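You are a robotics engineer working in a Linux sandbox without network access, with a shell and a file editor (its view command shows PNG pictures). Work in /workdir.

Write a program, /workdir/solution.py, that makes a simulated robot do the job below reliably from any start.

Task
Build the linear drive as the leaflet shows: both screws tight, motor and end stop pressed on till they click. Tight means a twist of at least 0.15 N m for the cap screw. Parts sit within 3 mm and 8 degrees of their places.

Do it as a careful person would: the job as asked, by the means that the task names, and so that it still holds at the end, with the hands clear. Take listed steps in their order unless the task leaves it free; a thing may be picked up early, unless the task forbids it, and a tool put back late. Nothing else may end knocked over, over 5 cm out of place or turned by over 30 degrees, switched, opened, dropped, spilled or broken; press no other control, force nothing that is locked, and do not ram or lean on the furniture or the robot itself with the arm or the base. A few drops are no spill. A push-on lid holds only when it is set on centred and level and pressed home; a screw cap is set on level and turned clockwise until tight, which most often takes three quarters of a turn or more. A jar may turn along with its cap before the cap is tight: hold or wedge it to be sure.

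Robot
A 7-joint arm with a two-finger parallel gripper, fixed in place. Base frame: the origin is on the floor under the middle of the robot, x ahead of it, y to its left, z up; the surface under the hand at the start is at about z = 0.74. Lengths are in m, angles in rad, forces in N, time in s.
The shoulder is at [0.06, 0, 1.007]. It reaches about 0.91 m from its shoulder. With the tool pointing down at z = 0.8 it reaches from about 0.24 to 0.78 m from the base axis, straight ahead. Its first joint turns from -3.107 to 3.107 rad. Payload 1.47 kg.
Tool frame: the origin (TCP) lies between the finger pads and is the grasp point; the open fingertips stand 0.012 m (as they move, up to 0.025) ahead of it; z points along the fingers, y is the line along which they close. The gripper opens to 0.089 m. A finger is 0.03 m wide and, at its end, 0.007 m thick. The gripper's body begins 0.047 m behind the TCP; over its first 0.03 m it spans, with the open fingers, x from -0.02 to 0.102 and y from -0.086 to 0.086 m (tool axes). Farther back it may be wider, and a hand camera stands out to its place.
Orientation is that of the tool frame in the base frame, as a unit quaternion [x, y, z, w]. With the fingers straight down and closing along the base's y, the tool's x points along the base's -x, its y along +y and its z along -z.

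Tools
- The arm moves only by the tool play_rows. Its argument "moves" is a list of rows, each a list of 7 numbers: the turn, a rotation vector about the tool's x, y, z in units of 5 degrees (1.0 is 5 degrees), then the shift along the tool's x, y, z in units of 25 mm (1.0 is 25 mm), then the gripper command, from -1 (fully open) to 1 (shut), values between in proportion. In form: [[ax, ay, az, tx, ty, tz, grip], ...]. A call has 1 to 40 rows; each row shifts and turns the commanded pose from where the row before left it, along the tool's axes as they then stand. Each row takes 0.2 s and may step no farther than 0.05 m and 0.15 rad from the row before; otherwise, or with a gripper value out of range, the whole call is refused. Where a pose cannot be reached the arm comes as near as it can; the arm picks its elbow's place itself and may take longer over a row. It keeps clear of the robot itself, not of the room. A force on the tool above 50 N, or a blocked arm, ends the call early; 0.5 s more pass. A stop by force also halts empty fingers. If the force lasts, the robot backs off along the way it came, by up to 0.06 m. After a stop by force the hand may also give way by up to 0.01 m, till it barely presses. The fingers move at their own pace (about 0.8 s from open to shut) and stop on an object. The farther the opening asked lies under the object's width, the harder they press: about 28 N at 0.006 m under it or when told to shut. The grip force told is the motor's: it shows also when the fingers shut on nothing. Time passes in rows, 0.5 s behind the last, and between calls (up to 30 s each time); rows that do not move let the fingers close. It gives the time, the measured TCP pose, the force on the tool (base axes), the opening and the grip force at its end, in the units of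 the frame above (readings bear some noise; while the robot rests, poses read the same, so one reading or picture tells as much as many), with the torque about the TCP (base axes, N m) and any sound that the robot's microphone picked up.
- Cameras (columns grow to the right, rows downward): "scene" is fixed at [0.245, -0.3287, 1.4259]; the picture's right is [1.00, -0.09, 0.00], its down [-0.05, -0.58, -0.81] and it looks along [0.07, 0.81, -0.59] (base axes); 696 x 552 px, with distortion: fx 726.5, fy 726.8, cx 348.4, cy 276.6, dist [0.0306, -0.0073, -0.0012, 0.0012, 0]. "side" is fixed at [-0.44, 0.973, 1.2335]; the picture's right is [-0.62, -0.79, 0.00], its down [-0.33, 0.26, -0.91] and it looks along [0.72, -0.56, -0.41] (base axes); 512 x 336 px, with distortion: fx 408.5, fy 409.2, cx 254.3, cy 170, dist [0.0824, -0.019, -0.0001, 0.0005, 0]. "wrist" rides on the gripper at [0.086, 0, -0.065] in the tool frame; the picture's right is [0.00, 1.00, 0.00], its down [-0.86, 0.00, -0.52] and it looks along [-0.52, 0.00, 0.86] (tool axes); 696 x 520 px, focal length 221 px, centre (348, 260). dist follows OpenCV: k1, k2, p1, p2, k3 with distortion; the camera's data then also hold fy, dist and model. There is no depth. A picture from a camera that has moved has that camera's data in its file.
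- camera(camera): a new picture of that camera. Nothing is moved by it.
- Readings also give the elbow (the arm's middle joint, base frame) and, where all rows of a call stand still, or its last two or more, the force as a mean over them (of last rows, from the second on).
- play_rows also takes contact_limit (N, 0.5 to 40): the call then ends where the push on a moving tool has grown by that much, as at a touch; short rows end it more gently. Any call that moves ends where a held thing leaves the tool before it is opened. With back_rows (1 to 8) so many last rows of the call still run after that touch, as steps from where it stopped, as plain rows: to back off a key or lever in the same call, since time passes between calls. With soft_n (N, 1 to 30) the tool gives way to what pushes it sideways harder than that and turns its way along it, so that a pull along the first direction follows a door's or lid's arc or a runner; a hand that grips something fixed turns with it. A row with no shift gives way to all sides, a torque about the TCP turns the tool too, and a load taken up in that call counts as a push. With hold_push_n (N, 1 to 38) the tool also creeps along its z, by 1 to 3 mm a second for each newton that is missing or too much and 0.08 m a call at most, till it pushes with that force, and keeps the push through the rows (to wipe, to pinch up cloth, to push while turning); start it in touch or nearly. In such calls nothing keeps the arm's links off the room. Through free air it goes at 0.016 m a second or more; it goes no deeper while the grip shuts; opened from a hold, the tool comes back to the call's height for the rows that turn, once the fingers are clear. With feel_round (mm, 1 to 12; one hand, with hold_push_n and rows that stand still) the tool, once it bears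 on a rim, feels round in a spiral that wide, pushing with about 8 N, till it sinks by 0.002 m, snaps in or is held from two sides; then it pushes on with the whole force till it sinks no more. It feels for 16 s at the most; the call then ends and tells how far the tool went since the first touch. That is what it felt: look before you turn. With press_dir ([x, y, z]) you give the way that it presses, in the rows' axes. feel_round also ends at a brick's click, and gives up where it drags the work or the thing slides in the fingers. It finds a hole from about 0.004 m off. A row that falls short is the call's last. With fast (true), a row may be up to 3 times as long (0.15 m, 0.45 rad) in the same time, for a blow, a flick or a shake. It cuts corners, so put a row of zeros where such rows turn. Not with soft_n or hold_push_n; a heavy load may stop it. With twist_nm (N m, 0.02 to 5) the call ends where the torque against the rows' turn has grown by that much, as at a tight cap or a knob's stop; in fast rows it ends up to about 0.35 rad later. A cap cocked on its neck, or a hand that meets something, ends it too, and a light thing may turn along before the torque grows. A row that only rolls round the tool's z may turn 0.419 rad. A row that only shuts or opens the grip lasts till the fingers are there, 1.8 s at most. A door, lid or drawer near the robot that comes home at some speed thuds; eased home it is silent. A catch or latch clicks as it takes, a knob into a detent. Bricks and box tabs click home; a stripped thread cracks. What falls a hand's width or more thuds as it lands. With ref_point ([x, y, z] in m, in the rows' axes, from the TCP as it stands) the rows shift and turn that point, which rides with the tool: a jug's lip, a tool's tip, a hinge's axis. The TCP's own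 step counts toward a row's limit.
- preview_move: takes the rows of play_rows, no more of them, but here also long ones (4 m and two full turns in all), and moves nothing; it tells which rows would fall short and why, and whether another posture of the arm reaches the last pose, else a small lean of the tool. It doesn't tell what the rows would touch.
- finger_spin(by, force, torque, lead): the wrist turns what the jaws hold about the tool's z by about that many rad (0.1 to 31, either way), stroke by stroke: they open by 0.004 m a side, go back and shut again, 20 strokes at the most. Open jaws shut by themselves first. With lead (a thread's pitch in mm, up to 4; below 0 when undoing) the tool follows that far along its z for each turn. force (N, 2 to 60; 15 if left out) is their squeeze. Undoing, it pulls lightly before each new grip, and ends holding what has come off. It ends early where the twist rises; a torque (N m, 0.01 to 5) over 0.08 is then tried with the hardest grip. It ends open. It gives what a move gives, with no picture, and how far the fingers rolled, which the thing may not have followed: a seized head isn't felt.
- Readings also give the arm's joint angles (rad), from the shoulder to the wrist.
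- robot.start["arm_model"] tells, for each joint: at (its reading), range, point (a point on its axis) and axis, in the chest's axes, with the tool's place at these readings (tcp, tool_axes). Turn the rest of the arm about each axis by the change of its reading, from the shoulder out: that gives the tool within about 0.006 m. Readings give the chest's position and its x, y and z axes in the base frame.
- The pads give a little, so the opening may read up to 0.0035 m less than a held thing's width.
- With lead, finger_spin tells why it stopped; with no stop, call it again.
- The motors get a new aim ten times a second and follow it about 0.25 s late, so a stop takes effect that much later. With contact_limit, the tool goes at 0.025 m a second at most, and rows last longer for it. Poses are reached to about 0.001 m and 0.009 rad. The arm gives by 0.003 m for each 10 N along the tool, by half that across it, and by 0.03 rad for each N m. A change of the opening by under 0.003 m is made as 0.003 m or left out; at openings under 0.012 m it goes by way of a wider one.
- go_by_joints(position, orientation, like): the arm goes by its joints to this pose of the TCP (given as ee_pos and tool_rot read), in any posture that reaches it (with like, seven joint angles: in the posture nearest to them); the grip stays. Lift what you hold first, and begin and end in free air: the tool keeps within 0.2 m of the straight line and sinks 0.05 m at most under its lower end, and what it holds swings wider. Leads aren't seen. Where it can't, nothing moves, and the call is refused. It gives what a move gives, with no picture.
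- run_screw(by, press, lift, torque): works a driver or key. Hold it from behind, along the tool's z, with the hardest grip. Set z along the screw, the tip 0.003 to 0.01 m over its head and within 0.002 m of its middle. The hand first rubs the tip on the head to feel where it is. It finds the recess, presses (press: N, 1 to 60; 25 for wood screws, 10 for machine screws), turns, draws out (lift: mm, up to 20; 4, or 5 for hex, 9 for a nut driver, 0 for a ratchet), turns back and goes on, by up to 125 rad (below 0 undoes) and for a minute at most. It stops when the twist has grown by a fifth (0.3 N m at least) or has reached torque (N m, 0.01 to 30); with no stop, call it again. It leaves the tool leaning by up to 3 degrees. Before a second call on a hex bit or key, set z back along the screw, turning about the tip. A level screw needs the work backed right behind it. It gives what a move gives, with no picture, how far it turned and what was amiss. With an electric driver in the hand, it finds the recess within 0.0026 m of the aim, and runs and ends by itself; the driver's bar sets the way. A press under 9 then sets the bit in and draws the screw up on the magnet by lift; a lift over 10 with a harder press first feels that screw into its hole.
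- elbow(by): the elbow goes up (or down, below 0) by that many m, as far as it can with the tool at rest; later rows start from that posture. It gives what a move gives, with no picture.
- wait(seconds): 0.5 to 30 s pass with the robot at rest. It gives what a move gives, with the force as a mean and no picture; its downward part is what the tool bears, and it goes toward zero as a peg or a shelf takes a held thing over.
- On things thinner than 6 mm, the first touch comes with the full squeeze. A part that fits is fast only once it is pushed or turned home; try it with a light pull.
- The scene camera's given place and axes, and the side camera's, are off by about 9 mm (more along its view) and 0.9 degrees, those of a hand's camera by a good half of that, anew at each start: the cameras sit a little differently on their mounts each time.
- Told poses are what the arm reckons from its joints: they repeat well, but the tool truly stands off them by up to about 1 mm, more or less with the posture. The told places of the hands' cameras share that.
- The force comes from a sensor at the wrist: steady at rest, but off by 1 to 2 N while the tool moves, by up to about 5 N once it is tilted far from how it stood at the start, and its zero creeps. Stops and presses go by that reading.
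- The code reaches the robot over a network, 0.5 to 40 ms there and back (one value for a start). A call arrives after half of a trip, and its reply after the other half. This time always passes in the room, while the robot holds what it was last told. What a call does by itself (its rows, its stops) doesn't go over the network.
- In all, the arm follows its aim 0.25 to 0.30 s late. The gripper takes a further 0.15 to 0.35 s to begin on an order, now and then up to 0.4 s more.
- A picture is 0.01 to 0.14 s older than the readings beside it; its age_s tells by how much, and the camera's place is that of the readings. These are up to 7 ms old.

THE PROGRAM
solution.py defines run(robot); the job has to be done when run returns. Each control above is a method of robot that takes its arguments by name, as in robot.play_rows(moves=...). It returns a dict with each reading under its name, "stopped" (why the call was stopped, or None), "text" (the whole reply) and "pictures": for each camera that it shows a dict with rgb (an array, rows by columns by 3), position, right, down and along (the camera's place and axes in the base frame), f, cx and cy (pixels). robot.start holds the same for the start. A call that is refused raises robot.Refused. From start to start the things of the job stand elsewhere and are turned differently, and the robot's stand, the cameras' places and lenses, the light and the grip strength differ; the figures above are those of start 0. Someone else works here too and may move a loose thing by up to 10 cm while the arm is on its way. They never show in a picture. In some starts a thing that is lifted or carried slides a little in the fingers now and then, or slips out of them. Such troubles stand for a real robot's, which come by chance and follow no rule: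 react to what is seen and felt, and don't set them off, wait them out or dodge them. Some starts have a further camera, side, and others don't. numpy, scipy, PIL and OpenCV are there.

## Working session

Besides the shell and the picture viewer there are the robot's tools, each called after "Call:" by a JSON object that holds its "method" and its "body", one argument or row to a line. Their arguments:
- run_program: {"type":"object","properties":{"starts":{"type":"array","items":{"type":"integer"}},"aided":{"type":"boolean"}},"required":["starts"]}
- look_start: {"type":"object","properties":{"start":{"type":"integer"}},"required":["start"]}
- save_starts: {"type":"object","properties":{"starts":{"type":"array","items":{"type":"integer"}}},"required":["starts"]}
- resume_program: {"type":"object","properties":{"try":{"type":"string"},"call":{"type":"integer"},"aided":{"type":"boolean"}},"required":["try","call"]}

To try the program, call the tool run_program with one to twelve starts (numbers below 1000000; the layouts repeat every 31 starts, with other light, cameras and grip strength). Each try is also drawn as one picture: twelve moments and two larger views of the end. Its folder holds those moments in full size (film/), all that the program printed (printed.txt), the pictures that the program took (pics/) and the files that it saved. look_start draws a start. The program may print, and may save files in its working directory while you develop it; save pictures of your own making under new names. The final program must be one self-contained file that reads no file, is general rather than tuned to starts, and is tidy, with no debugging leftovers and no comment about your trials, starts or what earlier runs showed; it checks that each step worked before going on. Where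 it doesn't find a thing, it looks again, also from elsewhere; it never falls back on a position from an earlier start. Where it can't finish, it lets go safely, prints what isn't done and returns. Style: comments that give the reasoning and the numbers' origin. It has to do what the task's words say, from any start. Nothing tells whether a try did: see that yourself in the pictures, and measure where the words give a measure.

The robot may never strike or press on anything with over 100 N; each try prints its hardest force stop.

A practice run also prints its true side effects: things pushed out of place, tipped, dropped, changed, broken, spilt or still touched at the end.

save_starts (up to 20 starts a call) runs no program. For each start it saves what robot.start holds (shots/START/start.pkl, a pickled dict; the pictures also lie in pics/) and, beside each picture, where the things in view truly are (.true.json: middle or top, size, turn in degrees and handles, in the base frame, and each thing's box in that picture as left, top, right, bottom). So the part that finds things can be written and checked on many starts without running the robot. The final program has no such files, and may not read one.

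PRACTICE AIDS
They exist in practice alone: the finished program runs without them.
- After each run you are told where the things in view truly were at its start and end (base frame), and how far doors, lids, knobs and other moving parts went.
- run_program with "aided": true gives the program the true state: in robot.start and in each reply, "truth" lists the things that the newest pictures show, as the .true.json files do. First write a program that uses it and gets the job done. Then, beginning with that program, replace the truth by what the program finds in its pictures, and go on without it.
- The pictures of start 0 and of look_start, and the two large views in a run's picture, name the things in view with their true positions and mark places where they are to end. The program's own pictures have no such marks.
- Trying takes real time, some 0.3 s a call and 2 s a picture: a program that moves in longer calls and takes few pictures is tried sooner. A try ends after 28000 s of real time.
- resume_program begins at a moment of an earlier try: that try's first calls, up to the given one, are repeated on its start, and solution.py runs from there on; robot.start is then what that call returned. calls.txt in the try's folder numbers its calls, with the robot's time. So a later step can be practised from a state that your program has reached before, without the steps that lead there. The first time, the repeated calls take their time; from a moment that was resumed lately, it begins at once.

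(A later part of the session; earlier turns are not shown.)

```bash
cd /workdir && cat x2.py dev.py build.py mock.py lg.py
```

```text
# ---- dev logging
import traceback as _tb
_N={'small black ball bearing':'black bearing','white gear wheel':'gear','brass pinion':'pinion','short threaded spindle':'spindle','blue housing cover':'cover','large orange ball bearing':'orange bearing','red buffer ring':'ring','bronze half nut':'half nut','green nut carriage':'carriage','cap screw':'screw','yellow end stop':'end stop','black motor':'motor','gear housing':'housing','tee handled hex key':'key'}
def _err(job,name,where,t=None):
    seen=getattr(job.robot,'seen',None) or []
    c=[t for t in seen if _N.get(t['name'])==name]
    if not c: return '(unseen)'
    sh=SHAPES[name];m=apply(where,{'housing':(0,0,.0299)}.get(name,sh.middle))
    t=min(c,key=lambda t:norm(t['centre']-m));d=(m-t['centre'])*1e3
    dy=np.degrees(wrap(yaw_of(where)-np.radians(t['yaw']),sh.period)) if sh.period else 0
    return '(%.1f %.1f %.1f|%.0f tilt %.0f/%s)'%(*d,dy,np.degrees(tilt_of(where)),t.get('tilt'))
def _T(job): return '%d %.0fs'%(job.robot.n,job.robot.last['time_s'])
def _wrap(cls,name,after=None,before=None):
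    f=getattr(cls,name)
    def g(s,*a,**k):
        if before: before(s,*a,**k)
        try: r=f(s,*a,**k)
        except (Trouble,Stuck) as e:
            if not getattr(e,'logged',0): log('   !!',_T(s) if hasattr(s,'robot') else '',name,repr(e));e.logged=1
            raise
        if after: after(s,r,*a,**k)
        return r
    setattr(cls,name,g)
_fit0=fit;_lastfit=[0,0]
def fit(*a,**k):
    r=_fit0(*a,**k);_lastfit[:]=r;return r
_settle0=settle;_lastsettle=[0]
def settle(*a,**k):
    _lastsettle[0]=_settle0(*a,**k);return _lastsettle[0]
_wrap(Search,'roughly',lambda s,r,*a:s.radius<.5 or not r or r[0][0]<SURE and 1 and log('   rough',s.name,[(round(float(a),2),t.middle.round(3).tolist()) for a,t in r[:3]]))
_wrap(Search,'closely',lambda s,r,*a:log('   closely',s.name,'%.2f'%r[0],r[1].middle))
def _b_install(s,name,*a,**k): s.robot.tag=name;log(_T(s),'INSTALL',name)
_wrap(Work,'install',before=_b_install)
def _lean(w): return np.degrees(np.arcsin(w[2,0]))
def _b_pick(s,t,way):
    w=t.pose@way.tool;log(' ',_T(s),'pick',t.name,t.middle,'w %.0f lean %.0f cost %.1f'%(way.width*1e3,_lean(w),way.cost))
_wrap(Bench,'pick',lambda s,r,t,*a,**k:log('   picked w %.4f F %.0f err'%(s.arm.width,s.arm.reply['finger_force']),_err(s,t.name,t.pose),'share %.2f'%_lastsettle[0]),_b_pick)
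def _b_ch(s): s._h=s.hold
def _a_ch(s,r):
    d=s.hold@inv(s._h);log('   ',_T(s),'hold err',_err(s,s.held.name,s.arm.pose@s.hold),'' if np.allclose(d,np.eye(4)) else 'SLID %s %.1f'%((s.hold-s._h)[:3,3]*1e3,turn_of(d)[1]/DEG))
_wrap(Bench,'check_hold',_a_ch,_b_ch)
_wrap(Work,'insert',lambda s,r,seat,p:log('   ',_T(s),'inserted h %.1f'%(1e3*((s.arm.pose@s.hold)[2,3]-seat.goals[p,2,3])),'lean %.0f'%_lean(s.arm.pose),'guide',_err(s,s.guide.name,s.guide.pose)))
def _b_la(s,t): log('  ',_T(s),'LOOK AGAIN',t.name,t.middle,'lastfit %.2f %d'%tuple(_lastfit),_err(s,t.name,t.pose))
_wrap(Work,'look_again',lambda s,r,t:log('  ',_T(s),'found',t.name,t.middle,_err(s,t.name,t.pose)),_b_la)
_wrap(Work,'inspect',lambda s,r,t,seat,*a:log('    inspect',r,'%.2f'%_lastfit[0],'seat',_err(s,t.name,seat.goals[np.argmin(abs(yaw_of(inv(seat.goals)@t.pose)))])))
_wrap(Job,'measure_gear',lambda s,r,g,*a:log('    gear',_err(s,'gear',g.pose)))
_wrap(Job,'measure_spindle',lambda s,r:log('    spindle',_err(s,'spindle',s.the('spindle').pose)))
_wrap(Work,'shift',before=lambda s,t,*a:log('  SHIFT',t.name))
_wrap(Work,'clear_way',before=lambda s,t,*a:log('  CLEAR WAY',t.name))
_wrap(Work,'put_aside',before=lambda s:log('  PUT ASIDE',s.held.name))
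_wrap(Job,'press_on',lambda s,r,*a:log('    click',s.arm.heard.split()))
_seam0=seam
def seam(*a):
    r=_seam0(*a);log('    seam %.1f'%(r/DEG),[t['yaw'] for t in _R[0].seen or [] if 'half' in t['name']],'housing %.0f'%(yaw_of(a[1])/DEG));return r
_R=[0]
_wrap(Job,'squeeze',lambda s,r,*a:log('    squeeze',r[0]))
_wrap(Job,'tighten',lambda s,r,t:log('   ',_T(s),'tight',_err(s,'screw',t.pose)))
_wrap(Bench,'travel');_wrap(Work,'place');_wrap(Work,'persist')
_play0=Arm.play
def _play(s,rows,**o):
    if 'twist_nm' not in o: return _play0(s,rows,**o)
    a=s.pose;r=_play0(s,rows,**o);t=o['ref_point']
    log('      stroke',s.robot.n,len(rows),'from',(apply(a,t)*1e3).round(1),'to',(apply(s.pose,t)*1e3).round(1),'yaw %.0f'%(yaw_of(inv(a)@s.pose)/DEG),'T',s.reply['ft_torque'][2],s.reply.get('heard') or '',(r or '')[:40]);return r
Arm.play=_play
_note0=Arm.note
def _note(s,reply):
    if 'turned' in reply: log('      screw:',reply['stopped'],'turned %.1f z %.4f w %.4f'%(reply['turned'] or 0,reply['ee_pos'][2],reply['gripper_width']))
    return _note0(s,reply)
Arm.note=_note
def _a_survey(s,r):
    log(_T(s),'surveyed; mount',(inv(s.told_mount)@s.mount)[:3,3]*1e3,turn_of(inv(s.told_mount)@s.mount)/DEG)
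    s.robot.seen=list(s.robot.all.values())
    log('   ',*[t.name[:4]+_err(s,t.name,t.pose).split('|')[0] for t in s.things if t.name in _N.values()])
_wrap(Job,'survey',_a_survey)
_shoot0=Bench.shoot
def _shoot(s,picture=None):
    n=len(s.strayed);r=_shoot0(s,picture)
    for t in getattr(s.robot,'seen',None) or []: s.robot.all[(t['name'],tuple(t['centre']))]=t
    for t in s.strayed[n:]: log('    STRAYED',t.name,_err(s,t.name,t.pose))
    return r
Bench.shoot=_shoot
if globals().get('SKIP_TIGHTEN'): Job.tighten=lambda s,screw:None
import glob as _gl
def _dump(j,step):
    ix=lambda t:j.things.index(t) if t in j.things else None
    st=dict(step=step,n=j.robot.n,time=j.robot.last['time_s'],ee=list(j.robot.last['ee_pos']),things=[(t.name,t.pose,t.fixed,t.checked) for t in j.things],housing=ix(j.housing),guide=ix(j.guide),built=[ix(t) for t in j.built],
        strayed=[ix(t) for t in j.strayed],plain={k:getattr(j,k) for k in('mount','told_mount','top','floor')},arm={k:getattr(j.arm,k) for k in('opening',)},start={k:v for k,v in j.robot.start.items() if k in('arm_model','chest position')},last=j.robot.last)
    _pk.dump(st,open('state_%d.pkl'%j.robot.n,'wb'));log('STEP',j.robot.n,step)
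def _find_state(r):
    if not r.start['time_s']: return None
    for f in sorted(_gl.glob('/workdir/runs/*/state_*.pkl'),reverse=True):
        st=_pk.load(open(f,'rb'))
        if abs(st['time']-r.start['time_s'])<(3 if globals().get('LOOSE_MATCH') else 1.0) and norm(np.array(st['ee'])-r.start['ee_pos'])<4e-4 and f.split('/')[-2].split('start')[1].split('_')[0]==_os.getcwd().split('start')[1].split('_')[0]: log('resumed',f);return st
    raise SystemExit('no state %s %s'%(r.start['time_s'],r.start['ee_pos']))
_init0=Job.__init__
def _init(j,r):
    j.st=st=_find_state(r)
    if st:
        r.n=st['n'];r.start={**st['last'],**st['start'],**r.start};r.last=r.start
        if 'wrist' not in (r.start.get('pictures') or {}): r.start['pictures']={'wrist':dict(position=[0,0,0],right=[1,0,0],down=[0,1,0],along=[0,0,1])}
    _init0(j,r)
    if st:
        j.things=[]
        for n,p,f,c in st['things']: j.add(Thing(n,p),f).checked=c
        j.housing,j.guide=j.things[st['housing']],j.things[st['guide']];j.built=[j.things[i] for i in st['built']];j.strayed=[j.things[i] for i in st['strayed']]
        j.__dict__.update(st['plain']);j.arm.__dict__.update(st['arm'])
Job.__init__=_init
_steps0=Job.steps
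def _steps(j):
    out={};S=_steps0(j);names=list(S)
    def mk(n):
        def f():
            if j.housing: _dump(j,n)
            if n==globals().get('STOP_AT'): raise SystemExit
            try: return S[n]()
            except Exception as e:
                if not isinstance(e,(Trouble,Stuck)): log(_tb.format_exc())
                else: log('STUCK',repr(e))
                raise
        return f
    return {n:mk(n) for n in names[names.index(j.st['step']) if j.st else 0:]}
Job.steps=_steps
_run0=run
def run(robot):
    r=_R[0]=Rec(robot);r.all={};r.seen=None
    try: _run0(r)
    except SystemExit as e: print('exit',e)
    except Exception: log(_tb.format_exc());print(_tb.format_exc()[-300:])
    import resource
    log('END',r.n,r.last['time_s'],'cpu %.0f'%_tm.process_time(),'MB',resource.getrusage(0).ru_maxrss//1024)
# ---- dev wrapper (appended by build.py)
import os as _os, pickle as _pk, time as _tm, builtins as _bi
_LOG = open('log.txt', 'w') if 'runs' in _os.getcwd() else None
np.set_printoptions(precision=4, suppress=True, linewidth=200)
def log(*a):
    _bi.print(*a, file=_LOG, flush=True)
class Rec:
    def __init__(s, r):
        s.r = r; s.start = r.start; s.Refused = r.Refused; s.n = 0; s.last = r.start; s.f = open('rec.pkl', 'wb'); s.tag = ''; s.truth = {}
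        _pk.dump(dict(n=0, name='start', kw={}, out={k: v for k, v in r.start.items() if k != 'pictures'}), s.f)
    def __getattr__(s, name):
        def call(**kw):
            t = _tm.time()
            try: out = getattr(s.r, name)(**kw)
            except s.r.Refused as e:
                log('   !! REFUSED', name, np.round(kw.get('position', 0), 3), np.round(kw.get('like', 0), 2), 'from', s.last['joint angles'], str(e)[:300])
                if globals().get('STOP_REFUSED'): raise SystemExit
                raise
            s.n += 1
            o = {k: v for k, v in out.items() if k != 'pictures'}
            o['pictures'] = {c: {k: v for k, v in p.items() if k != 'rgb'} for c, p in (out.get('pictures') or {}).items()}
            if name == 'camera': s.seen = out.get('truth')
            else: s.last = o; o.pop('truth', None)
            _pk.dump(dict(n=s.n, name=name, kw=kw, out=o, real=_tm.time() - t, tag=s.tag, last=s.last), s.f); s.f.flush()
            return out
        return call
import sys,glob
src=''.join(open(f).read() for f in sorted(glob.glob('/workdir/src/*.py')))
open('/workdir/sol.py','w').write(src)
extra=''.join(open('/workdir/'+f).read() for f in sys.argv[1:])
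open('/workdir/solution.py','w').write(src+('\n\n'+extra if extra else ''))
# kinematic smoke test of the whole flow on true layouts (no pictures, no contacts)
from vz import *
import sol,sys,time,traceback
class Fake:
    class Refused(Exception): pass
    def __init__(s,n): s.start=st.start(n)
class MArm(Arm):
    n=0
    def _go(s,T):
        j,c=s.solve(T[None],s.joints);s.joints=j[0];s.pose=T;s.n+=1
        if not np.isfinite(c[0]): s.bad=getattr(s,'bad',0)+1
    def play(s,rows,**o): s.heard+='snap ' if 'hold_push_n' in o else ''
    def line(s,T,step=0,**o): s._go(T)
    def jump(s,j): s.joints=j;s.pose=s.chain(j[None])[0][0];s.n+=1
    def grip(s,o): s.opening=o;s.width=max(o,s.next if o<.03 else 0)
    next=0
class L:
    def __init__(s,*a): pass
    def follow(s,h,shot): return h
class Sh: 
    def __init__(s,c): s.camera=c
class MJob(Job):
    def shoot(s,p=None): return Sh(s.arm.pose@s.mount)
    def pick(s,t,way):
        s.out.append('%s%s:%.1f'%('>' if s.sh else '',t.name[:4],way.cost));s.arm.next=way.width;Job.pick(s,t,way);s.arm.next=0
    def look_again(s,t):
        s.strayed.remove(t)
        if t.name in SQUAT and .1<tilt_of(t.pose)<.7: t.pose=upright([*t.middle[:2],TABLE])
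        t.checked=True
    def inspect(s,*a): return True
    def tighten(s,screw): pass
    sh=0
    def shift(s,t,*a):
        s.sh+=1
        try: Job.shift(s,t,*a)
        finally: s.sh-=1
    def squeeze(s,n):
        s.arm.next=.029;r=Job.squeeze(s,n);s.arm.next=0;return r
    def insert(s,seat,place): s.arm.line(shifted(seat.goals[place],UP*seat.short)@inv(s.hold))
    def measure_spindle(s): pass
sol.fit=lambda *a,**k:(1,200);sol.settle=lambda *a,**k:1;sol.Likeness=L;sol.seam=lambda *a:0
SCR=pickle.load(open('scr.pkl','rb'));LEAF=pickle.load(open('leaf.pkl','rb'))
for k,p in LEAF.items():
    if p[0,0]<0: LEAF[k]=p@pose((0,.153,0),(0,0,np.pi))
def world(n):
    j=MJob(Fake(n));j.arm=MArm(j.robot);j.out=[];T=st.truth(n);TT=true_things(T);H=true_H(TT);j.floor=TABLE
    j.housing=j.guide=j.add(Thing('housing',H),True);j.add(Thing('nest',H),True);j.built=[j.housing]
    for nm,p in (('spindle stand',(.16,.06,0)),('spindle',(.16,.06,.005)),('key stand',(.255,-.035,0)),('key',(.255,-.035,.004))): j.add(Thing(nm,H@pose(p)),'stand' in nm)
    j.add(Thing('leaflet',H@LEAF[n]),True)
    for t in TT:
        if t.name in LOOSE and not any(o.name==t.name and norm(o.middle-t.middle)<.005 for o in j.things):
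            if t.t['tilt']>30:
                t.pose=pose(t.t['centre'])@upright((0,0,0),np.radians(t.t['yaw']))@pose(turn=(0,np.radians(t.t['tilt']),0))@pose(-t.shape.middle);t.pose=shifted(t.pose,UP*(TABLE-t.bottom))
            if t.t['tilt']>30 and n in SCR: t.pose=SCR[n]
            j.add(t)
    for name in LOOSE:
        if sum(t.name==name for t in j.things)<LOOSE.count(name): j.out.append('(no %s)'%name);j.add(Thing(name,H@pose((-.05-.06*len(j.out),-.2,0))))
    j.top=ConvexHull(apply(H,grid([-.64,.64],[-.26,.44],[0]))[:,:2])
    return j
if __name__=='__main__':
  for n in eval(sys.argv[1]):
    j=world(n);t0=time.time();sol.print=lambda *a:j.out.append('['+a[0][14:]+']')
    try:
        for name,step in list(j.steps().items())[1:]: step()
    except (Stuck,Trouble) as e: j.out.append('STUCK '+name+str(e))
    except Exception: j.out.append(traceback.format_exc())
    print(n,*[o for o in dict.fromkeys(j.out) if not(o[-4]==':' and o[0]!='>' and float(o[-3:])<2)],'| %.0fs'%(time.time()-t0),getattr(j.arm,'bad',''),flush=True)
def why(j,tools,opening,skip=(),rise=.05):
    q,c=j.arm.solve(tools);pts,berth=j.outline(opening)
    for T,qq,cc in zip(tools,q,c):
        o=[]
        for t in j.others(*skip):
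            r=min((distance([t],apply(shifted(T,UP*h),pts),.02)-berth).min() for h in np.linspace(0,rise,3))
            if r<.002: o.append('%s %.0f'%(t.name,r*1e3))
        print('  yaw %4.0f tilt %3.0f ik %.1f floor %.1f'%(yaw_of(inv(j.housing.pose)@T)/DEG,180-tilt_of(T)/DEG,cc,1e3*(apply(T,pts)[:,2]-berth-TABLE).min()),o,'rate %.1f'%j.rate(T[None],opening,rise,skip)[0][0])
def plot(j,f='v/m.png'):
    im=np.full((560,1000,3),230,np.uint8);px=lambda p:np.int32(apply(inv(j.housing.pose),p)[...,:2]*[1000,-1000]+[500,300])
    for t in j.things:
        for h in t.shape.hulls: cv2.polylines(im,[cv2.convexHull(px(apply(t.pose,h)))],True,(0,0,0),1,cv2.LINE_AA)
        cv2.putText(im,t.name[:6],tuple(map(int,px(t.middle))),0,.4,(0,0,255),1)
    for r in (.3,.5,.7): cv2.circle(im,tuple(map(int,px(j.arm.pivots[0]))),int(r*1000),(200,150,0),1)
    return im
def from_state(f):
    s=pickle.load(open(f,'rb'));n=int(f.split('start')[1].split('/')[0])%31;j=MJob(Fake(n));j.arm=MArm(j.robot);j.out=[];j.things=[]
    for nm,p,fx,c in s['things']: j.add(Thing(nm,p),fx).checked=c
    j.housing,j.guide=j.things[s['housing']],j.things[s['guide']];j.built=[j.things[i] for i in s['built']];j.__dict__.update(s['plain']);j.arm.note(s['last']);return j
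# condensed logs: python lg.py RUN
import sys,glob,re
for d in sorted(glob.glob(f'/workdir/runs/{sys.argv[1]}_start*'),key=lambda d:int(d.split('start')[1])):
    print('==',d.split('/')[-1]);cur='';sc=[]
    for l in open(d+'/log.txt'):
        l=l.rstrip()
        if 'INSTALL' in l: cur=l;t0=int(l.split()[0]);continue
        if 'screw:' in l: sc.append(('T' if 'twist' in l else 'n' if 'recess' in l else '-' if 'None' in l else l.split('screw:')[1].split('turned')[0])+l.split('turned')[1].split()[0]);continue
        if ' tight ' in l: print('   ',' '.join(sc),l.strip());sc=[];continue
        show=any(k in l for k in('!!','LOOK','found','SHIFT','CLEAR','ASIDE','STRAYED','SLID','False','END','Trace','Error','File','closely','DROP','seam','MOVE'))
        m=re.search(r'err \((\S+) (\S+) (\S+)\|(\S+)',l)
        if m and 'hold' in l and (max(abs(float(x)) for x in m.groups()[:3])>2 or abs(float(m.group(4)))>6): show=True
        if ' cost ' in l and float(l.split('cost')[1])>2.5: show=True
        if 'click' in l and 'snap' not in l: show=True
        if ' cost ' in l: tp=int(l.split()[0])
        if 'inserted' in l and 'key' not in cur and int(l.split()[0])-tp>42: show=True;l+=' calls %d'%(int(l.split()[0])-tp)
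        if show:
            if cur and not cur.startswith('~'): print(cur);cur='~'+cur
            print(l[:170])
```

```bash
cd /workdir && ls; ls runs 2>/dev/null | tail -5; ls tries 2>/dev/null | tail -20
```

```text
__pycache__
a.txt
b.txt
build.py
cal0.npy
cal3.npy
cal6.npy
dev.py
dev0.py
g1.py
g2.py
g3.py
g4.py
geo.pkl
geo.py
gf.py
holds.pkl
leaf.pkl
lg.py
lm.py
mock.py
mont.py
pics
rec.py
runs
scr.pkl
shots
skip.py
sol.py
solution.py
src
src_v1
st.py
start0
stop.py
t1.py
t10.py
t11.py
t12.py
t13.py
t14.py
t15.py
t16.py
t17.py
t18.py
t19.py
t2.py
t20.py
t21.py
t22.py
t23.py
t24.py
t25.py
t26.py
t27.py
t28.py
t29.py
t3.py
t30.py
t4.py
t5.py
t6.py
t7.py
t8.py
t9.py
v
vz.py
x1.py
x2.py
x3.py
x4.py
xk.py
xo.py
y.py
035_start115
035_start117
035_start122
035_start123
035_start131
```

```bash
cd /workdir && ls runs | grep 035; for s in 107 110 117; do echo == $s; grep -n -A22 "INSTALL orange" runs/035_start$s/log.txt | cut -c1-170 | head -34; done
```

```text
035_start105
035_start107
035_start110
035_start112
035_start113
035_start115
035_start117
035_start122
035_start123
035_start131
== 107
114:580 898s INSTALL orange bearing
115-  580 898s pick orange bearing [0.0005 0.5764 0.746 ] w 42 lean -46 cost 0.3
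116-   picked w 0.0419 F 27 err (0.6 -0.1 -0.0|0 tilt 0/0) share 0.57
117-    598 921s hold err (0.1 0.1 0.3|0 tilt 0/0) 
118-    605 936s inserted h 5.0 lean -46 guide (0.2 -0.5 -0.6|0 tilt 0/0)
119-   609 944s LOOK AGAIN orange bearing [0.29   0.6014 0.802 ] lastfit 0.80 283 (0.0 0.4 -5.0|0 tilt 0/2)
120-   closely orange bearing 1.33 [0.2896 0.6013 0.808 ]
121-   626 964s found orange bearing [0.2896 0.6013 0.808 ] (-0.4 0.3 1.0|0 tilt 0/2)
122-    inspect False 0.76 seat (0.2 0.8 -5.0|0 tilt 0/2)
123-  626 964s pick orange bearing [0.2896 0.6013 0.808 ] w 42 lean -46 cost 0.4
124-   picked w 0.0416 F 28 err (3.5 -2.2 1.0|0 tilt 0/3) share 0.55
125-    645 998s hold err (4.4 -2.5 0.6|0 tilt 2/3) SLID [1.3396 0.     0.5951] 1.4
126-    651 1003s hold err (3.9 -1.7 5.7|0 tilt 2/21) SLID [-3.2038  0.     -3.7145] 1.4
127-    663 1019s hold err (3.7 -1.3 4.4|0 tilt 1/14) SLID [ 0.6583 -0.      0.8548] -0.7
128-    669 1024s hold err (3.9 -2.1 4.7|0 tilt 1/15) 
129-    673 1028s hold err (4.7 -2.6 4.4|0 tilt 0/14) 
130-    680 1035s hold err (4.4 -2.1 4.6|0 tilt 0/14) 
131-    687 1041s hold err (4.8 -2.3 4.8|0 tilt 0/14) 
132-    691 1046s hold err (4.2 -2.0 4.2|0 tilt 0/14) 
133-    698 1052s hold err (4.8 -2.5 4.6|0 tilt 0/14) 
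134-    705 1060s hold err (5.0 -2.6 3.5|0 tilt 1/13) SLID [1.036  0.     0.6252] 0.7
135-    712 1067s hold err (4.5 -2.2 2.9|0 tilt 0/12) 
136-    719 1074s hold err (4.1 -2.0 3.8|0 tilt 1/16) SLID [-0.4481  0.     -0.7197] 0.7
== 110
106:562 840s INSTALL orange bearing
107-  562 840s pick orange bearing [0.6586 0.2832 0.746 ] w 42 lean -46 cost 0.3
108-   picked w 0.0420 F 28 err (-0.4 -0.2 -0.0|0 tilt 0/0) share 0.52
109-    582 864s hold err (0.5 0.4 0.1|0 tilt 0/0) 
110-    586 877s inserted h 4.4 lean -46 guide (-0.2 -0.1 -0.6|-0 tilt 0/0)
111-    inspect True 0.59 seat (0.2 -0.2 -4.0|0 tilt 0/3)
112-STEP 590 the ring
113-590 885s INSTALL ring
114-  590 885s pick ring [ 0.3571 -0.04    0.745 ] w 46 lean -38 cost 0.1
115-   picked w 0.0456 F 27 err (-1.0 -1.6 0.0|0 tilt 0/0) share 0.57
116-    609 910s hold err (-0.2 -1.6 -0.0|0 tilt 0/0) 
117-    617 924s inserted h 0.1 lean -38 guide (-0.0 -0.1 -0.6|-0 tilt 0/0)
118-    inspect True 0.39 seat (-1.4 -0.5 0.0|0 tilt 0/0)
119-STEP 621 the half nuts
120-621 932s INSTALL half nut
121-  621 932s pick half nut [0.6449 0.0074 0.753 ] w 30 lean -38 cost 0.4
122-   picked w 0.0300 F 28 err (-0.3 -0.6 0.0|1 tilt 0/0) share 0.84
123-    641 960s hold err (-0.3 0.1 0.3|1 tilt 0/0) 
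124-    651 975s inserted h 0.1 lean -38 guide (0.1 0.1 -0.6|-0 tilt 0/0)
125-    inspect True 0.67 seat (-2.6 -0.1 0.0|1 tilt 0/0)
126-655 983s INSTALL half nut
127-  655 983s pick half nut [0.3797 0.2824 0.753 ] w 30 lean -38 cost 0.2
128-   picked w 0.0297 F 28 err (1.3 -0.5 0.0|-5 tilt 0/0) share 0.85
== 117
199:1102 1673s INSTALL orange bearing
200-  1102 1673s pick orange bearing [0.2463 0.7196 0.746 ] w 42 lean -38 cost 0.3
201-   picked w 0.0422 F 28 err (-0.7 0.6 0.0|0 tilt 0/0) share 0.52
202-    1120 1700s hold err (-0.4 0.2 0.1|0 tilt 1/1) 
203-    1127 1715s inserted h 5.2 lean -38 guide (-1.1 -0.1 -0.6|-1 tilt 0/0)
204-   1131 1723s LOOK AGAIN orange bearing [0.4304 0.4605 0.802 ] lastfit 0.76 330 (-0.6 0.5 -5.0|0 tilt 0/2)
205-   closely orange bearing 1.30 [0.4307 0.4607 0.808 ]
206-   1148 1742s found orange bearing [0.4307 0.4607 0.808 ] (-0.3 0.7 1.0|0 tilt 0/2)
207-    inspect False 0.75 seat (-0.2 0.3 -5.0|0 tilt 0/2)
208-  1148 1742s pick orange bearing [0.4307 0.4607 0.808 ] w 42 lean -46 cost 0.4
209-   picked w 0.0415 F 28 err (3.7 -3.6 1.0|0 tilt 0/2) share 0.55
210-    1167 1777s hold err (3.5 -3.7 1.5|0 tilt 0/2) 
211-    1171 1781s hold err (3.6 -3.2 0.9|0 tilt 0/3) 
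212-    1182 1797s hold err (3.6 -3.1 1.4|0 tilt 0/3) 
213-    1189 1803s hold err (3.1 -3.1 1.3|0 tilt 0/8) 
214-    1193 1807s hold err (3.5 -2.5 0.8|0 tilt 0/8) 
215-    1200 1814s hold err (2.8 -2.7 1.1|0 tilt 0/8) 
216-    1207 1820s hold err (3.5 -3.0 1.1|0 tilt 0/6) 
217-    1214 1827s hold err (3.3 -3.1 2.3|0 tilt 1/8) SLID [-0.2273 -0.     -0.5566] 0.7
218-    1221 1834s hold err (2.9 -3.0 2.2|0 tilt 0/7) 
219-    1228 1841s hold err (3.6 -3.4 1.7|0 tilt 0/7) 
220-    1234 1847s hold err (3.6 -2.9 1.4|0 tilt 0/7) 
221-    1241 1853s hold err (4.2 -3.3 1.3|0 tilt 7/12) SLID [ 2.4334 -0.     -0.9579] 7.2
```

```bash
cd /workdir && for s in 113 115; do echo == $s; grep -n -A60 "INSTALL key" runs/035_start$s/log.txt | cut -c1-170 | head -64; done
```

```text
== 113
67:406 536s INSTALL key
68-  406 536s pick key [0.5301 0.312  0.798 ] w 18 lean 0 cost 0.0
69-   picked w 0.0180 F 28 err (-0.6 1.4 0.0|1 tilt 0/1) share 0.87
70-    425 562s hold err (-0.5 0.2 -0.3|-0 tilt 0/1) 
71-      stroke 431 14 from [442.1 503.4 807.4] to [442.6 501.8 801.7] yaw -54 T 0.03  
72-    434 575s hold err (0.2 -0.8 -0.4|-0 tilt 0/0) 
73-      stroke 438 14 from [441.9 501.4 804.3] to [442.7 501.7 800.5] yaw -53 T 0.03  
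74-    441 587s hold err (0.9 -0.2 -0.4|0 tilt 1/0) 
75-      stroke 448 28 from [442.1 501.4 803.9] to [442.6 501.8 799.4] yaw -54 T 0.03  
76-    451 605s hold err (0.7 -0.7 0.2|-0 tilt 0/0) 
77-      stroke 458 28 from [442.2 501.8 802.9] to [443.  501.7 802.3] yaw -54 T 0.02  
78-    461 623s hold err (0.0 -0.4 0.3|-0 tilt 0/0) 
79-      stroke 468 14 from [443.3 503.  803.4] to [442.6 501.6 801.5] yaw -54 T 0.02  
80-    471 639s hold err (0.6 -0.6 -0.3|-0 tilt 1/0) 
81-      stroke 478 14 from [443.6 502.4 802.7] to [442.8 502.  800.6] yaw -54 T 0.02  
82-    481 655s hold err (0.7 -0.1 0.3|0 tilt 1/1) 
83-      stroke 488 28 from [442.9 503.2 801.8] to [444.1 503.1 800.8] yaw -54 T 0.02  
84-    491 673s hold err (0.4 -0.4 -0.2|0 tilt 1/0) 
85-      stroke 495 28 from [442.4 501.3 800.1] to [442.3 501.8 794.7] yaw -54 T 0.02  
86-    498 688s hold err (-0.2 -0.5 -0.1|0 tilt 1/0) 
87-      stroke 505 28 from [442.7 501.8 799.5] to [442.1 502.1 794.8] yaw 127 T 0.02  stopped in row 13: the torque grew by th
88-      stroke 506 13 from [442.1 502.1 794.8] to [442.  502.4 794.7] yaw 6 T 0.07  stopped in row 6: the torque grew by the
89-    509 705s hold err (-0.6 0.8 0.1|1 tilt 0/0) 
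90-    509 705s tight (-0.4 0.6 0.5|0 tilt 0/0)
91-    517 721s hold err (0.0 -0.1 0.5|-0 tilt 1/1) SLID [ 0.0285 -0.      5.2499] 0.0
92-      stroke 521 14 from [309.1 530.8 806.8] to [308.6 531.1 805.9] yaw -54 T 0.03  
93-    524 732s hold err (0.7 0.4 0.4|-0 tilt 0/1) 
94-      stroke 531 14 from [307.9 532.3 807.2] to [308.7 531.4 804.9] yaw -54 T 0.02  
95-    534 747s hold err (0.8 0.2 0.5|0 tilt 1/1) 
96-      stroke 540 14 from [308.5 532.2 806.3] to [308.8 531.2 803.9] yaw -54 T 0.03  
97-    543 761s hold err (-0.0 0.1 0.6|0 tilt 0/1) 
98-      stroke 550 14 from [308.9 530.9 804.1] to [309.1 531.4 803.2] yaw -53 T 0.03  
99-    553 776s hold err (0.6 -0.7 -0.0|0 tilt 0/1) 
100-      stroke 560 14 from [307.8 531.8 808.3] to [309.6 532.2 807.4] yaw -53 T 0.02  
101-    563 791s hold err (-0.1 -1.6 2.4|0 tilt 2/2) SLID [ 3.3073 -0.      2.4605] 1.9
102-      stroke 570 14 from [308.6 531.7 805.2] to [309.9 529.6 803.1] yaw -54 T 0.02  
103-    573 806s hold err (1.1 -1.6 2.2|0 tilt 2/2) 
104-      stroke 580 14 from [308.1 532.6 804.1] to [309.4 529.5 802.2] yaw -54 T 0.02  
105-    583 821s hold err (0.5 -1.2 2.1|0 tilt 2/2) 
106-      stroke 590 14 from [309.  532.1 803.6] to [309.5 530.3 801.3] yaw -54 T 0.03  
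107-    593 837s hold err (1.1 -1.1 2.1|0 tilt 2/3) 
108-      stroke 599 28 from [309.  532.6 807.9] to [310.  532.8 807.2] yaw -54 T 0.01  
109-    602 853s hold err (0.7 -4.4 4.0|-0 tilt 6/4) SLID [7.7222 0.     2.75  ] 4.3
110-   !! REFUSED play_rows 0 0 from [1.14, 0.429, -0.002, 1.593, -0.002, 1.114, 2.625] row 1 steps farther than a row can; nothing moved
111-Traceback (most recent call last):
112-  File "solution.py", line 2091, in f
113-    try: return S[n]()
114-                ~~~~^^
115-  File "solution.py", line 1768, in screws
116-    self.install("key", self.resting_places(self.the("key"))[0], GRIPS["key"], tighten_all)
117-    ~~~~~~~~~~~~^^^^^^^^^^^^^^^^^^^^^^^^^^^^^^^^^^^^^^^^^^^^^^^^^^^^^^^^^^^^^^^^^^^^^^^^^^^
118-  File "solution.py", line 1993, in g
119-    try: r=f(s,*a,**k)
120-           ~^^^^^^^^^^
121-  File "solution.py", line 1608, in install
122-    thing = self.persist(attempt)
123-  File "solution.py", line 1993, in g
124-    try: r=f(s,*a,**k)
125-           ~^^^^^^^^^^
126-  File "solution.py", line 1329, in persist
127-    if result := attempt():
== 115
63:385 536s INSTALL key
64-  385 536s pick key [0.4948 0.0449 0.798 ] w 18 lean 0 cost 0.0
65-   picked w 0.0180 F 28 err (-0.9 -0.2 0.0|0 tilt 0/0) share 0.82
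66-    408 570s hold err (-0.2 0.5 0.4|1 tilt 0/0) 
67-      stroke 414 14 from [566.3 242.9 806.4] to [566.4 242.2 801.5] yaw -54 T 0.0  
68-    417 582s hold err (-0.6 -0.2 -0.2|1 tilt 0/0) 
69-      stroke 424 14 from [566.6 242.5 801.8] to [566.4 242.1 800.7] yaw -54 T 0.0  
70-    427 598s hold err (-0.7 -0.8 0.3|1 tilt 1/1) 
71-      stroke 432 28 from [566.7 242.4 800.5] to [566.2 242.1 799.7] yaw -54 T -0.02  
72-    435 614s hold err (0.1 -0.5 -0.7|0 tilt 1/1) 
73-      stroke 442 28 from [567.  242.2 803.1] to [567.  242.5 802.3] yaw -54 T 0.01  
74-    445 632s hold err (5.3 7.9 -4.6|-0 tilt 9/2) SLID [-15.7635   0.       7.8861] -9.4
75-   !! REFUSED play_rows 0 0 from [0.731, 0.365, -0.33, 1.735, 0.133, 1.065, 2.527] row 1 steps farther than a row can; nothing moved
76-Traceback (most recent call last):
77-  File "solution.py", line 2091, in f
78-    try: return S[n]()
79-                ~~~~^^
80-  File "solution.py", line 1768, in screws
81-    self.install("key", self.resting_places(self.the("key"))[0], GRIPS["key"], tighten_all)
82-    ~~~~~~~~~~~~^^^^^^^^^^^^^^^^^^^^^^^^^^^^^^^^^^^^^^^^^^^^^^^^^^^^^^^^^^^^^^^^^^^^^^^^^^^
83-  File "solution.py", line 1993, in g
84-    try: r=f(s,*a,**k)
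85-           ~^^^^^^^^^^
86-  File "solution.py", line 1608, in install
87-    thing = self.persist(attempt)
88-  File "solution.py", line 1993, in g
89-    try: r=f(s,*a,**k)
90-           ~^^^^^^^^^^
91-  File "solution.py", line 1329, in persist
92-    if result := attempt():
93-                 ~~~~~~~^^
94-  File "solution.py", line 1602, in attempt
95-    midway()
96-    ~~~~~~^^
97-  File "solution.py", line 1765, in tighten_all
98-    self.tighten(loose[0])
99-    ~~~~~~~~~~~~^^^^^^^^^^
100-  File "solution.py", line 1993, in g
101-    try: r=f(s,*a,**k)
102-           ~^^^^^^^^^^
103-  File "solution.py", line 1816, in tighten
104-    roll(wrap(-yaw_of(inv(start) @ arm.pose) + STROKE / 2) - STROKE / 2, 14)
105-    ~~~~^^^^^^^^^^^^^^^^^^^^^^^^^^^^^^^^^^^^^^^^^^^^^^^^^^^^^^^^^^^^^^^^^^^^
106-  File "solution.py", line 1788, in roll
107-    return arm.play([[0, 0, angle / rows / (5 * DEG), 0, 0, 0]] * rows + [np.zeros(6)],
108-           ~~~~~~~~^^^^^^^^^^^^^^^^^^^^^^^^^^^^^^^^^^^^^^^^^^^^^^^^^^^^^^^^^^^^^^^^^^^^
109-                    ref_point=self.hold[:3, 3].tolist(), **options)
110-                    ^^^^^^^^^^^^^^^^^^^^^^^^^^^^^^^^^^^^^^^^^^^^^^^
111-  File "solution.py", line 2037, in _play
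112-    if 'twist_nm' not in o: return _play0(s,rows,**o)
113-                                   ~~~~~~^^^^^^^^^^^^
114-  File "solution.py", line 167, in play
115-    return self.note(self.robot.play_rows(moves=[[*map(float, row), grip] for row in rows], **options))
116-                     ~~~~~~~~~~~~~~~~~~~~^^^^^^^^^^^^^^^^^^^^^^^^^^^^^^^^^^^^^^^^^^^^^^^^^^^^^^^^^^^^^
117-  File "solution.py", line 1964, in call
118-    try: out = getattr(s.r, name)(**kw)
119-               ~~~~~~~~~~~~~~~~~~^^^^^^
122-           ~~~~~~~~~~~~^^
```

```bash
cd /workdir && cat runs/035_start123/log.txt | cut -c1-200; cat t18.py | head -40; cat vz.py | head -80
```

```text
   rough housing in its nest [(0.5, [0.298, 0.747, 0.767]), (0.37, [0.41, 0.16, 0.767]), (0.29, [0.184, 0.132, 0.767])]
   rough housing in its nest [(1.14, [0.347, 0.461, 0.767]), (0.62, [0.441, 0.688, 0.767])]
   rough screw [(0.76, [0.032, 0.662, 0.769]), (0.68, [0.089, 0.407, 0.755]), (0.68, [0.232, 0.661, 0.746])]
   closely screw 0.00 [0.0228 0.6633 0.7617]
   closely screw 0.77 [0.2419 0.6565 0.7511]
   closely screw 0.94 [0.092  0.4032 0.7523]
   rough screw [(1.13, [0.389, 0.396, 0.756]), (0.74, [0.092, 0.413, 0.75]), (0.67, [0.233, 0.662, 0.746])]
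   closely screw 0.98 [0.3902 0.3979 0.7558]
   closely screw 0.91 [0.0925 0.4069 0.7465]
   closely screw 0.77 [0.2428 0.6558 0.7498]
   !! 203 283s survey Stuck('the screw is nowhere to be seen')
STUCK Stuck('the screw is nowhere to be seen')
END 204 295.3 cpu 98 MB 335
# tune key shape
from vz import *
import sol,itertools
def shots_of(d,sd,a,b):
    st_=pickle.load(open(sd,'rb'));mount=st_['plain']['mount'];told=st_['plain']['told_mount'];S=[]
    for l in rec.load(d):
        if l['name']=='camera' and a<=l['n']<=b:
            p=rec.pic(l);c=pose(l['last']['ee_pos'],turn_of(camera_pose(p)@inv(told)))
            sh=Shot(p,c,mount,[Thing('hand',c,hand_shape(round(l['last']['gripper_width']*1000)))]);sh.n=l['n'];sh.truth=l['out'].get('truth') or [];S.append(sh)
    return S,[Thing(n,p) for n,p,*_ in st_['things']]
if __name__=='__main__':
  S,TH=shots_of('031_start96','runs/030_start96/state_346.pkl',0,392)
  key=[t for t in TH if t.name=='key'][0];others=[t for t in TH if t is not key]
  hold=np.array([[-1,-.0068,.0019,-.0003],[-.0068,1,-.0005,-.0001],[-.0019,-.0005,-1,.1145],[0,0,0,1]])
  def test(shape):
    out=[]
    for grp in ([S[0]],S[1:4],[S[4]]):
        k=Thing('key',key.pose,shape);out.append(fit(k,grp,others,2*MM)[0]);out.append(((k.middle-key.middle)*1e3)[:2].round(1))
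    k=Thing('key',S[6].carrier@hold,shape);pv=S[6].carrier@pose((0,0,.015));out.append(fit(k,[S[6]],others,free=(0,0,1,0,1,0),pivot=pv)[0]);out.append(((inv(S[6].carrier)@k.pose)[:3,3]*1e3).round(1))
    return ' '.join('%.2f'%o if np.isscalar(o) else str(o) for o in out)
  for hl,hh,hw,c,b,z in [(38,10,9,6,6,98),(38,10,9,5,5,98),(38,10,9,7,7,98),(38,9,9,6,6,99),(38,11,9,7,7,97),(38,11,9,6,6,97),(38,10,9,7,6,98),(38,10,9,6,5,98),(38,10,9,6,6,97.5)]:
    print(hl,hh,hw,c,b,z,test(Shape(slab(hh,hw,-hl,hl,'orange',z=z,turn=ALONG_X,corner=c,blunt=b),rod(3.1,0,90,'dark'),period=np.pi)))
import numpy as np,cv2,pickle,rec,mont,st
from sol import *
np.set_printoptions(precision=3,suppress=True,linewidth=200)
MOUNT = pose((0.086, 0, -0.065), turn_of(np.array([[0, -0.8557, -0.5174], [1, 0, 0], [0, -0.5174, 0.8557]])))
NAMES={'small black ball bearing':'black bearing','white gear wheel':'gear','brass pinion':'pinion','short threaded spindle':'spindle','blue housing cover':'cover','large orange ball bearing':'orange bearing','red buffer ring':'ring','bronze half nut':'half nut','green nut carriage':'carriage','cap screw':'screw','yellow end stop':'end stop','black motor':'motor','gear housing':'housing','tee handled hex key':'key'}
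def true_things(T):
    out=[]
    for t in T:
        n=NAMES.get(t['name'])
        if not n: continue
        p=upright([*t['centre'][:2],t['foot_top_z'][0]],np.radians(t['yaw']))
        if n=='housing': p=p@pose([0,0,-.005])
        if n=='half nut': p=p@pose([-.0075,0,0])
        out.append(Thing(n,p));out[-1].t=t
    return out
def mkshot(p,rd,mount=MOUNT):
    R=np.c_[p['right'],p['down'],p['along']]@MOUNT[:3,:3].T
    c=pose(rd['ee_pos'],turn_of(R))
    return Shot(p,c,mount,[Thing('hand',c,hand_shape(round(rd['gripper_width']*1000)))])
def survey(s,mount=MOUNT,tag=None,run='021'): return [mkshot(rec.pic(l),l['last'],mount) for l in rec.shots(f'{run}_start{s}',tag)]
def oldmount(s):
    c=np.load(f'cal{s}.npy');return pose([.0862,0,-.0644],turn_of(MOUNT))@pose(c[:3],c[3:])
def geoshots(mount): 
    out=[]
    for l in pickle.load(open('geo.pkl','rb')): s=mkshot(l['pic'],l['rd'],mount);s.tag=l['tag'];out.append(s)
    return out
def overlay(shot,things,others=(),focus=None,size=400,half=None,dots=True):
    f=focus or things[0]
    c=shot.project(f.middle);h=half or np.abs(shot.project(apply(f.pose,np.vstack(f.shape.hulls)))-c).max()*1.2+3
    k=size/(2*h);A=np.array([[k,0,size/2-k*c[0]],[0,k,size/2-k*c[1]]])
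    im=cv2.warpAffine(np.uint8(np.clip(255*(shot.image[...,::-1]/255)**.7,0,255)),A,(size,size),flags=cv2.INTER_CUBIC)
    if dots:
      for t in things:
        e=Edges(shot,t,[o for o in list(others)+list(things) if o is not t])
        for u in e.lay(t.pose)[0]@A[:,:2].T+A[:,2]: cv2.circle(im,(round(u[0]*4),round(u[1]*4)),4,(255,0,255),-1,cv2.LINE_AA,2)
    return im
def best(shots,t,n,others=()):
    sc=[]
    for s in shots:
        e=Edges(s,t,others);p=s.project(t.middle)
        sc.append(len(e.points)/max(norm(s.camera[:3,3]-t.middle),.12)**1.5*(((p>25)&(p<s.bounds-25)).all()))
    return [shots[i] for i in np.argsort(sc)[::-1][:n]]
def fixed(p):
    return Shot(p,pose(p['position'],turn_of(np.c_[p['right'],p['down'],p['along']])),np.eye(4))
def true_H(TT):
    for n,off in (('housing',(0,0,0)),('spindle',(.16,.06,.005)),('key',(.255,-.035,.004))):
        for t in TT:
            if t.name==n: return t.pose@pose(-np.array(off))
pal=np.array([(120,160,120),(70,100,70),(255,255,255),(130,130,130),(0,0,0),(30,50,30),(255,0,0),(255,150,100),(0,255,0),(0,0,255),(0,128,255),(0,255,255),(0,110,160),(0,70,100),(255,0,255),(200,150,200)],np.uint8)
import json,glob
def run_start(d):
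    L=rec.load(d);s=dict(L[0]['out']);s['pictures']={}
    for f in glob.glob(f'/workdir/runs/{d}/pics/000_*.json'):
        p=json.load(open(f));p['rgb']=cv2.imread(f[:-4]+'png')[...,::-1].copy();s['pictures'][f.split('_')[-1][:-5]]=p
    return s,L
def run_shots(d,a=0,b=10**6,mount=None):
    """shots of a run between calls a and b, with truth"""
    s,L=run_start(d);T=pose(s['ee_pos'],Rotation.from_quat(s['tool_rot']).as_rotvec());told=inv(T)@camera_pose(s['pictures']['wrist']);out=[]
    if mount is None:
        mount=told
        for l in open(f'/workdir/runs/{d}/log.txt'):
            if 'mount [' in l:
                v=np.array(l.split('mount')[1].replace('[',' ').replace(']',' ').split(),float);mount=told@pose(v[:3]*MM,v[3:]*DEG)
    for l in L:
        if l['name']=='camera' and a<=l['n']<=b:
            p=rec.pic(l);c=pose(l['last']['ee_pos'],turn_of(camera_pose(p)@inv(told)))
            sh=Shot(p,c,mount,[Thing('hand',c,hand_shape(round(l['last']['gripper_width']*1000)))]);sh.n=l['n'];sh.truth=l['out'].get('truth') or [];out.append(sh)
    return out
def all_truth(shots): return true_things(list({(t['name'],tuple(t['centre'])):t for s in shots for t in s.truth}.values()))
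def labelled(shot,t,size=200,half=45):
    c=shot.project(t.middle);k=size/(2*half);A=np.array([[k,0,size/2-k*c[0]],[0,k,size/2-k*c[1]]])
    return np.vstack([overlay(shot,[t],size=size,half=half,dots=False),cv2.warpAffine(pal[shot.labels],A,(size,size),flags=cv2.INTER_NEAREST)])
def find(name,S,K,c,r,turns=None,top=None):
    f=Search(name,S,K,c,r,top).roughly(turns)
    if not f: return 0,None
    if f[0][1].shape.size<.1: settle(f[0][1],S,K,2*MM,spin=f[0][1].upright)
    return f[0]
def drops(d):
    F=open(f'/workdir/runs/{d}/drops.pkl','rb');out=[]
    try:
```

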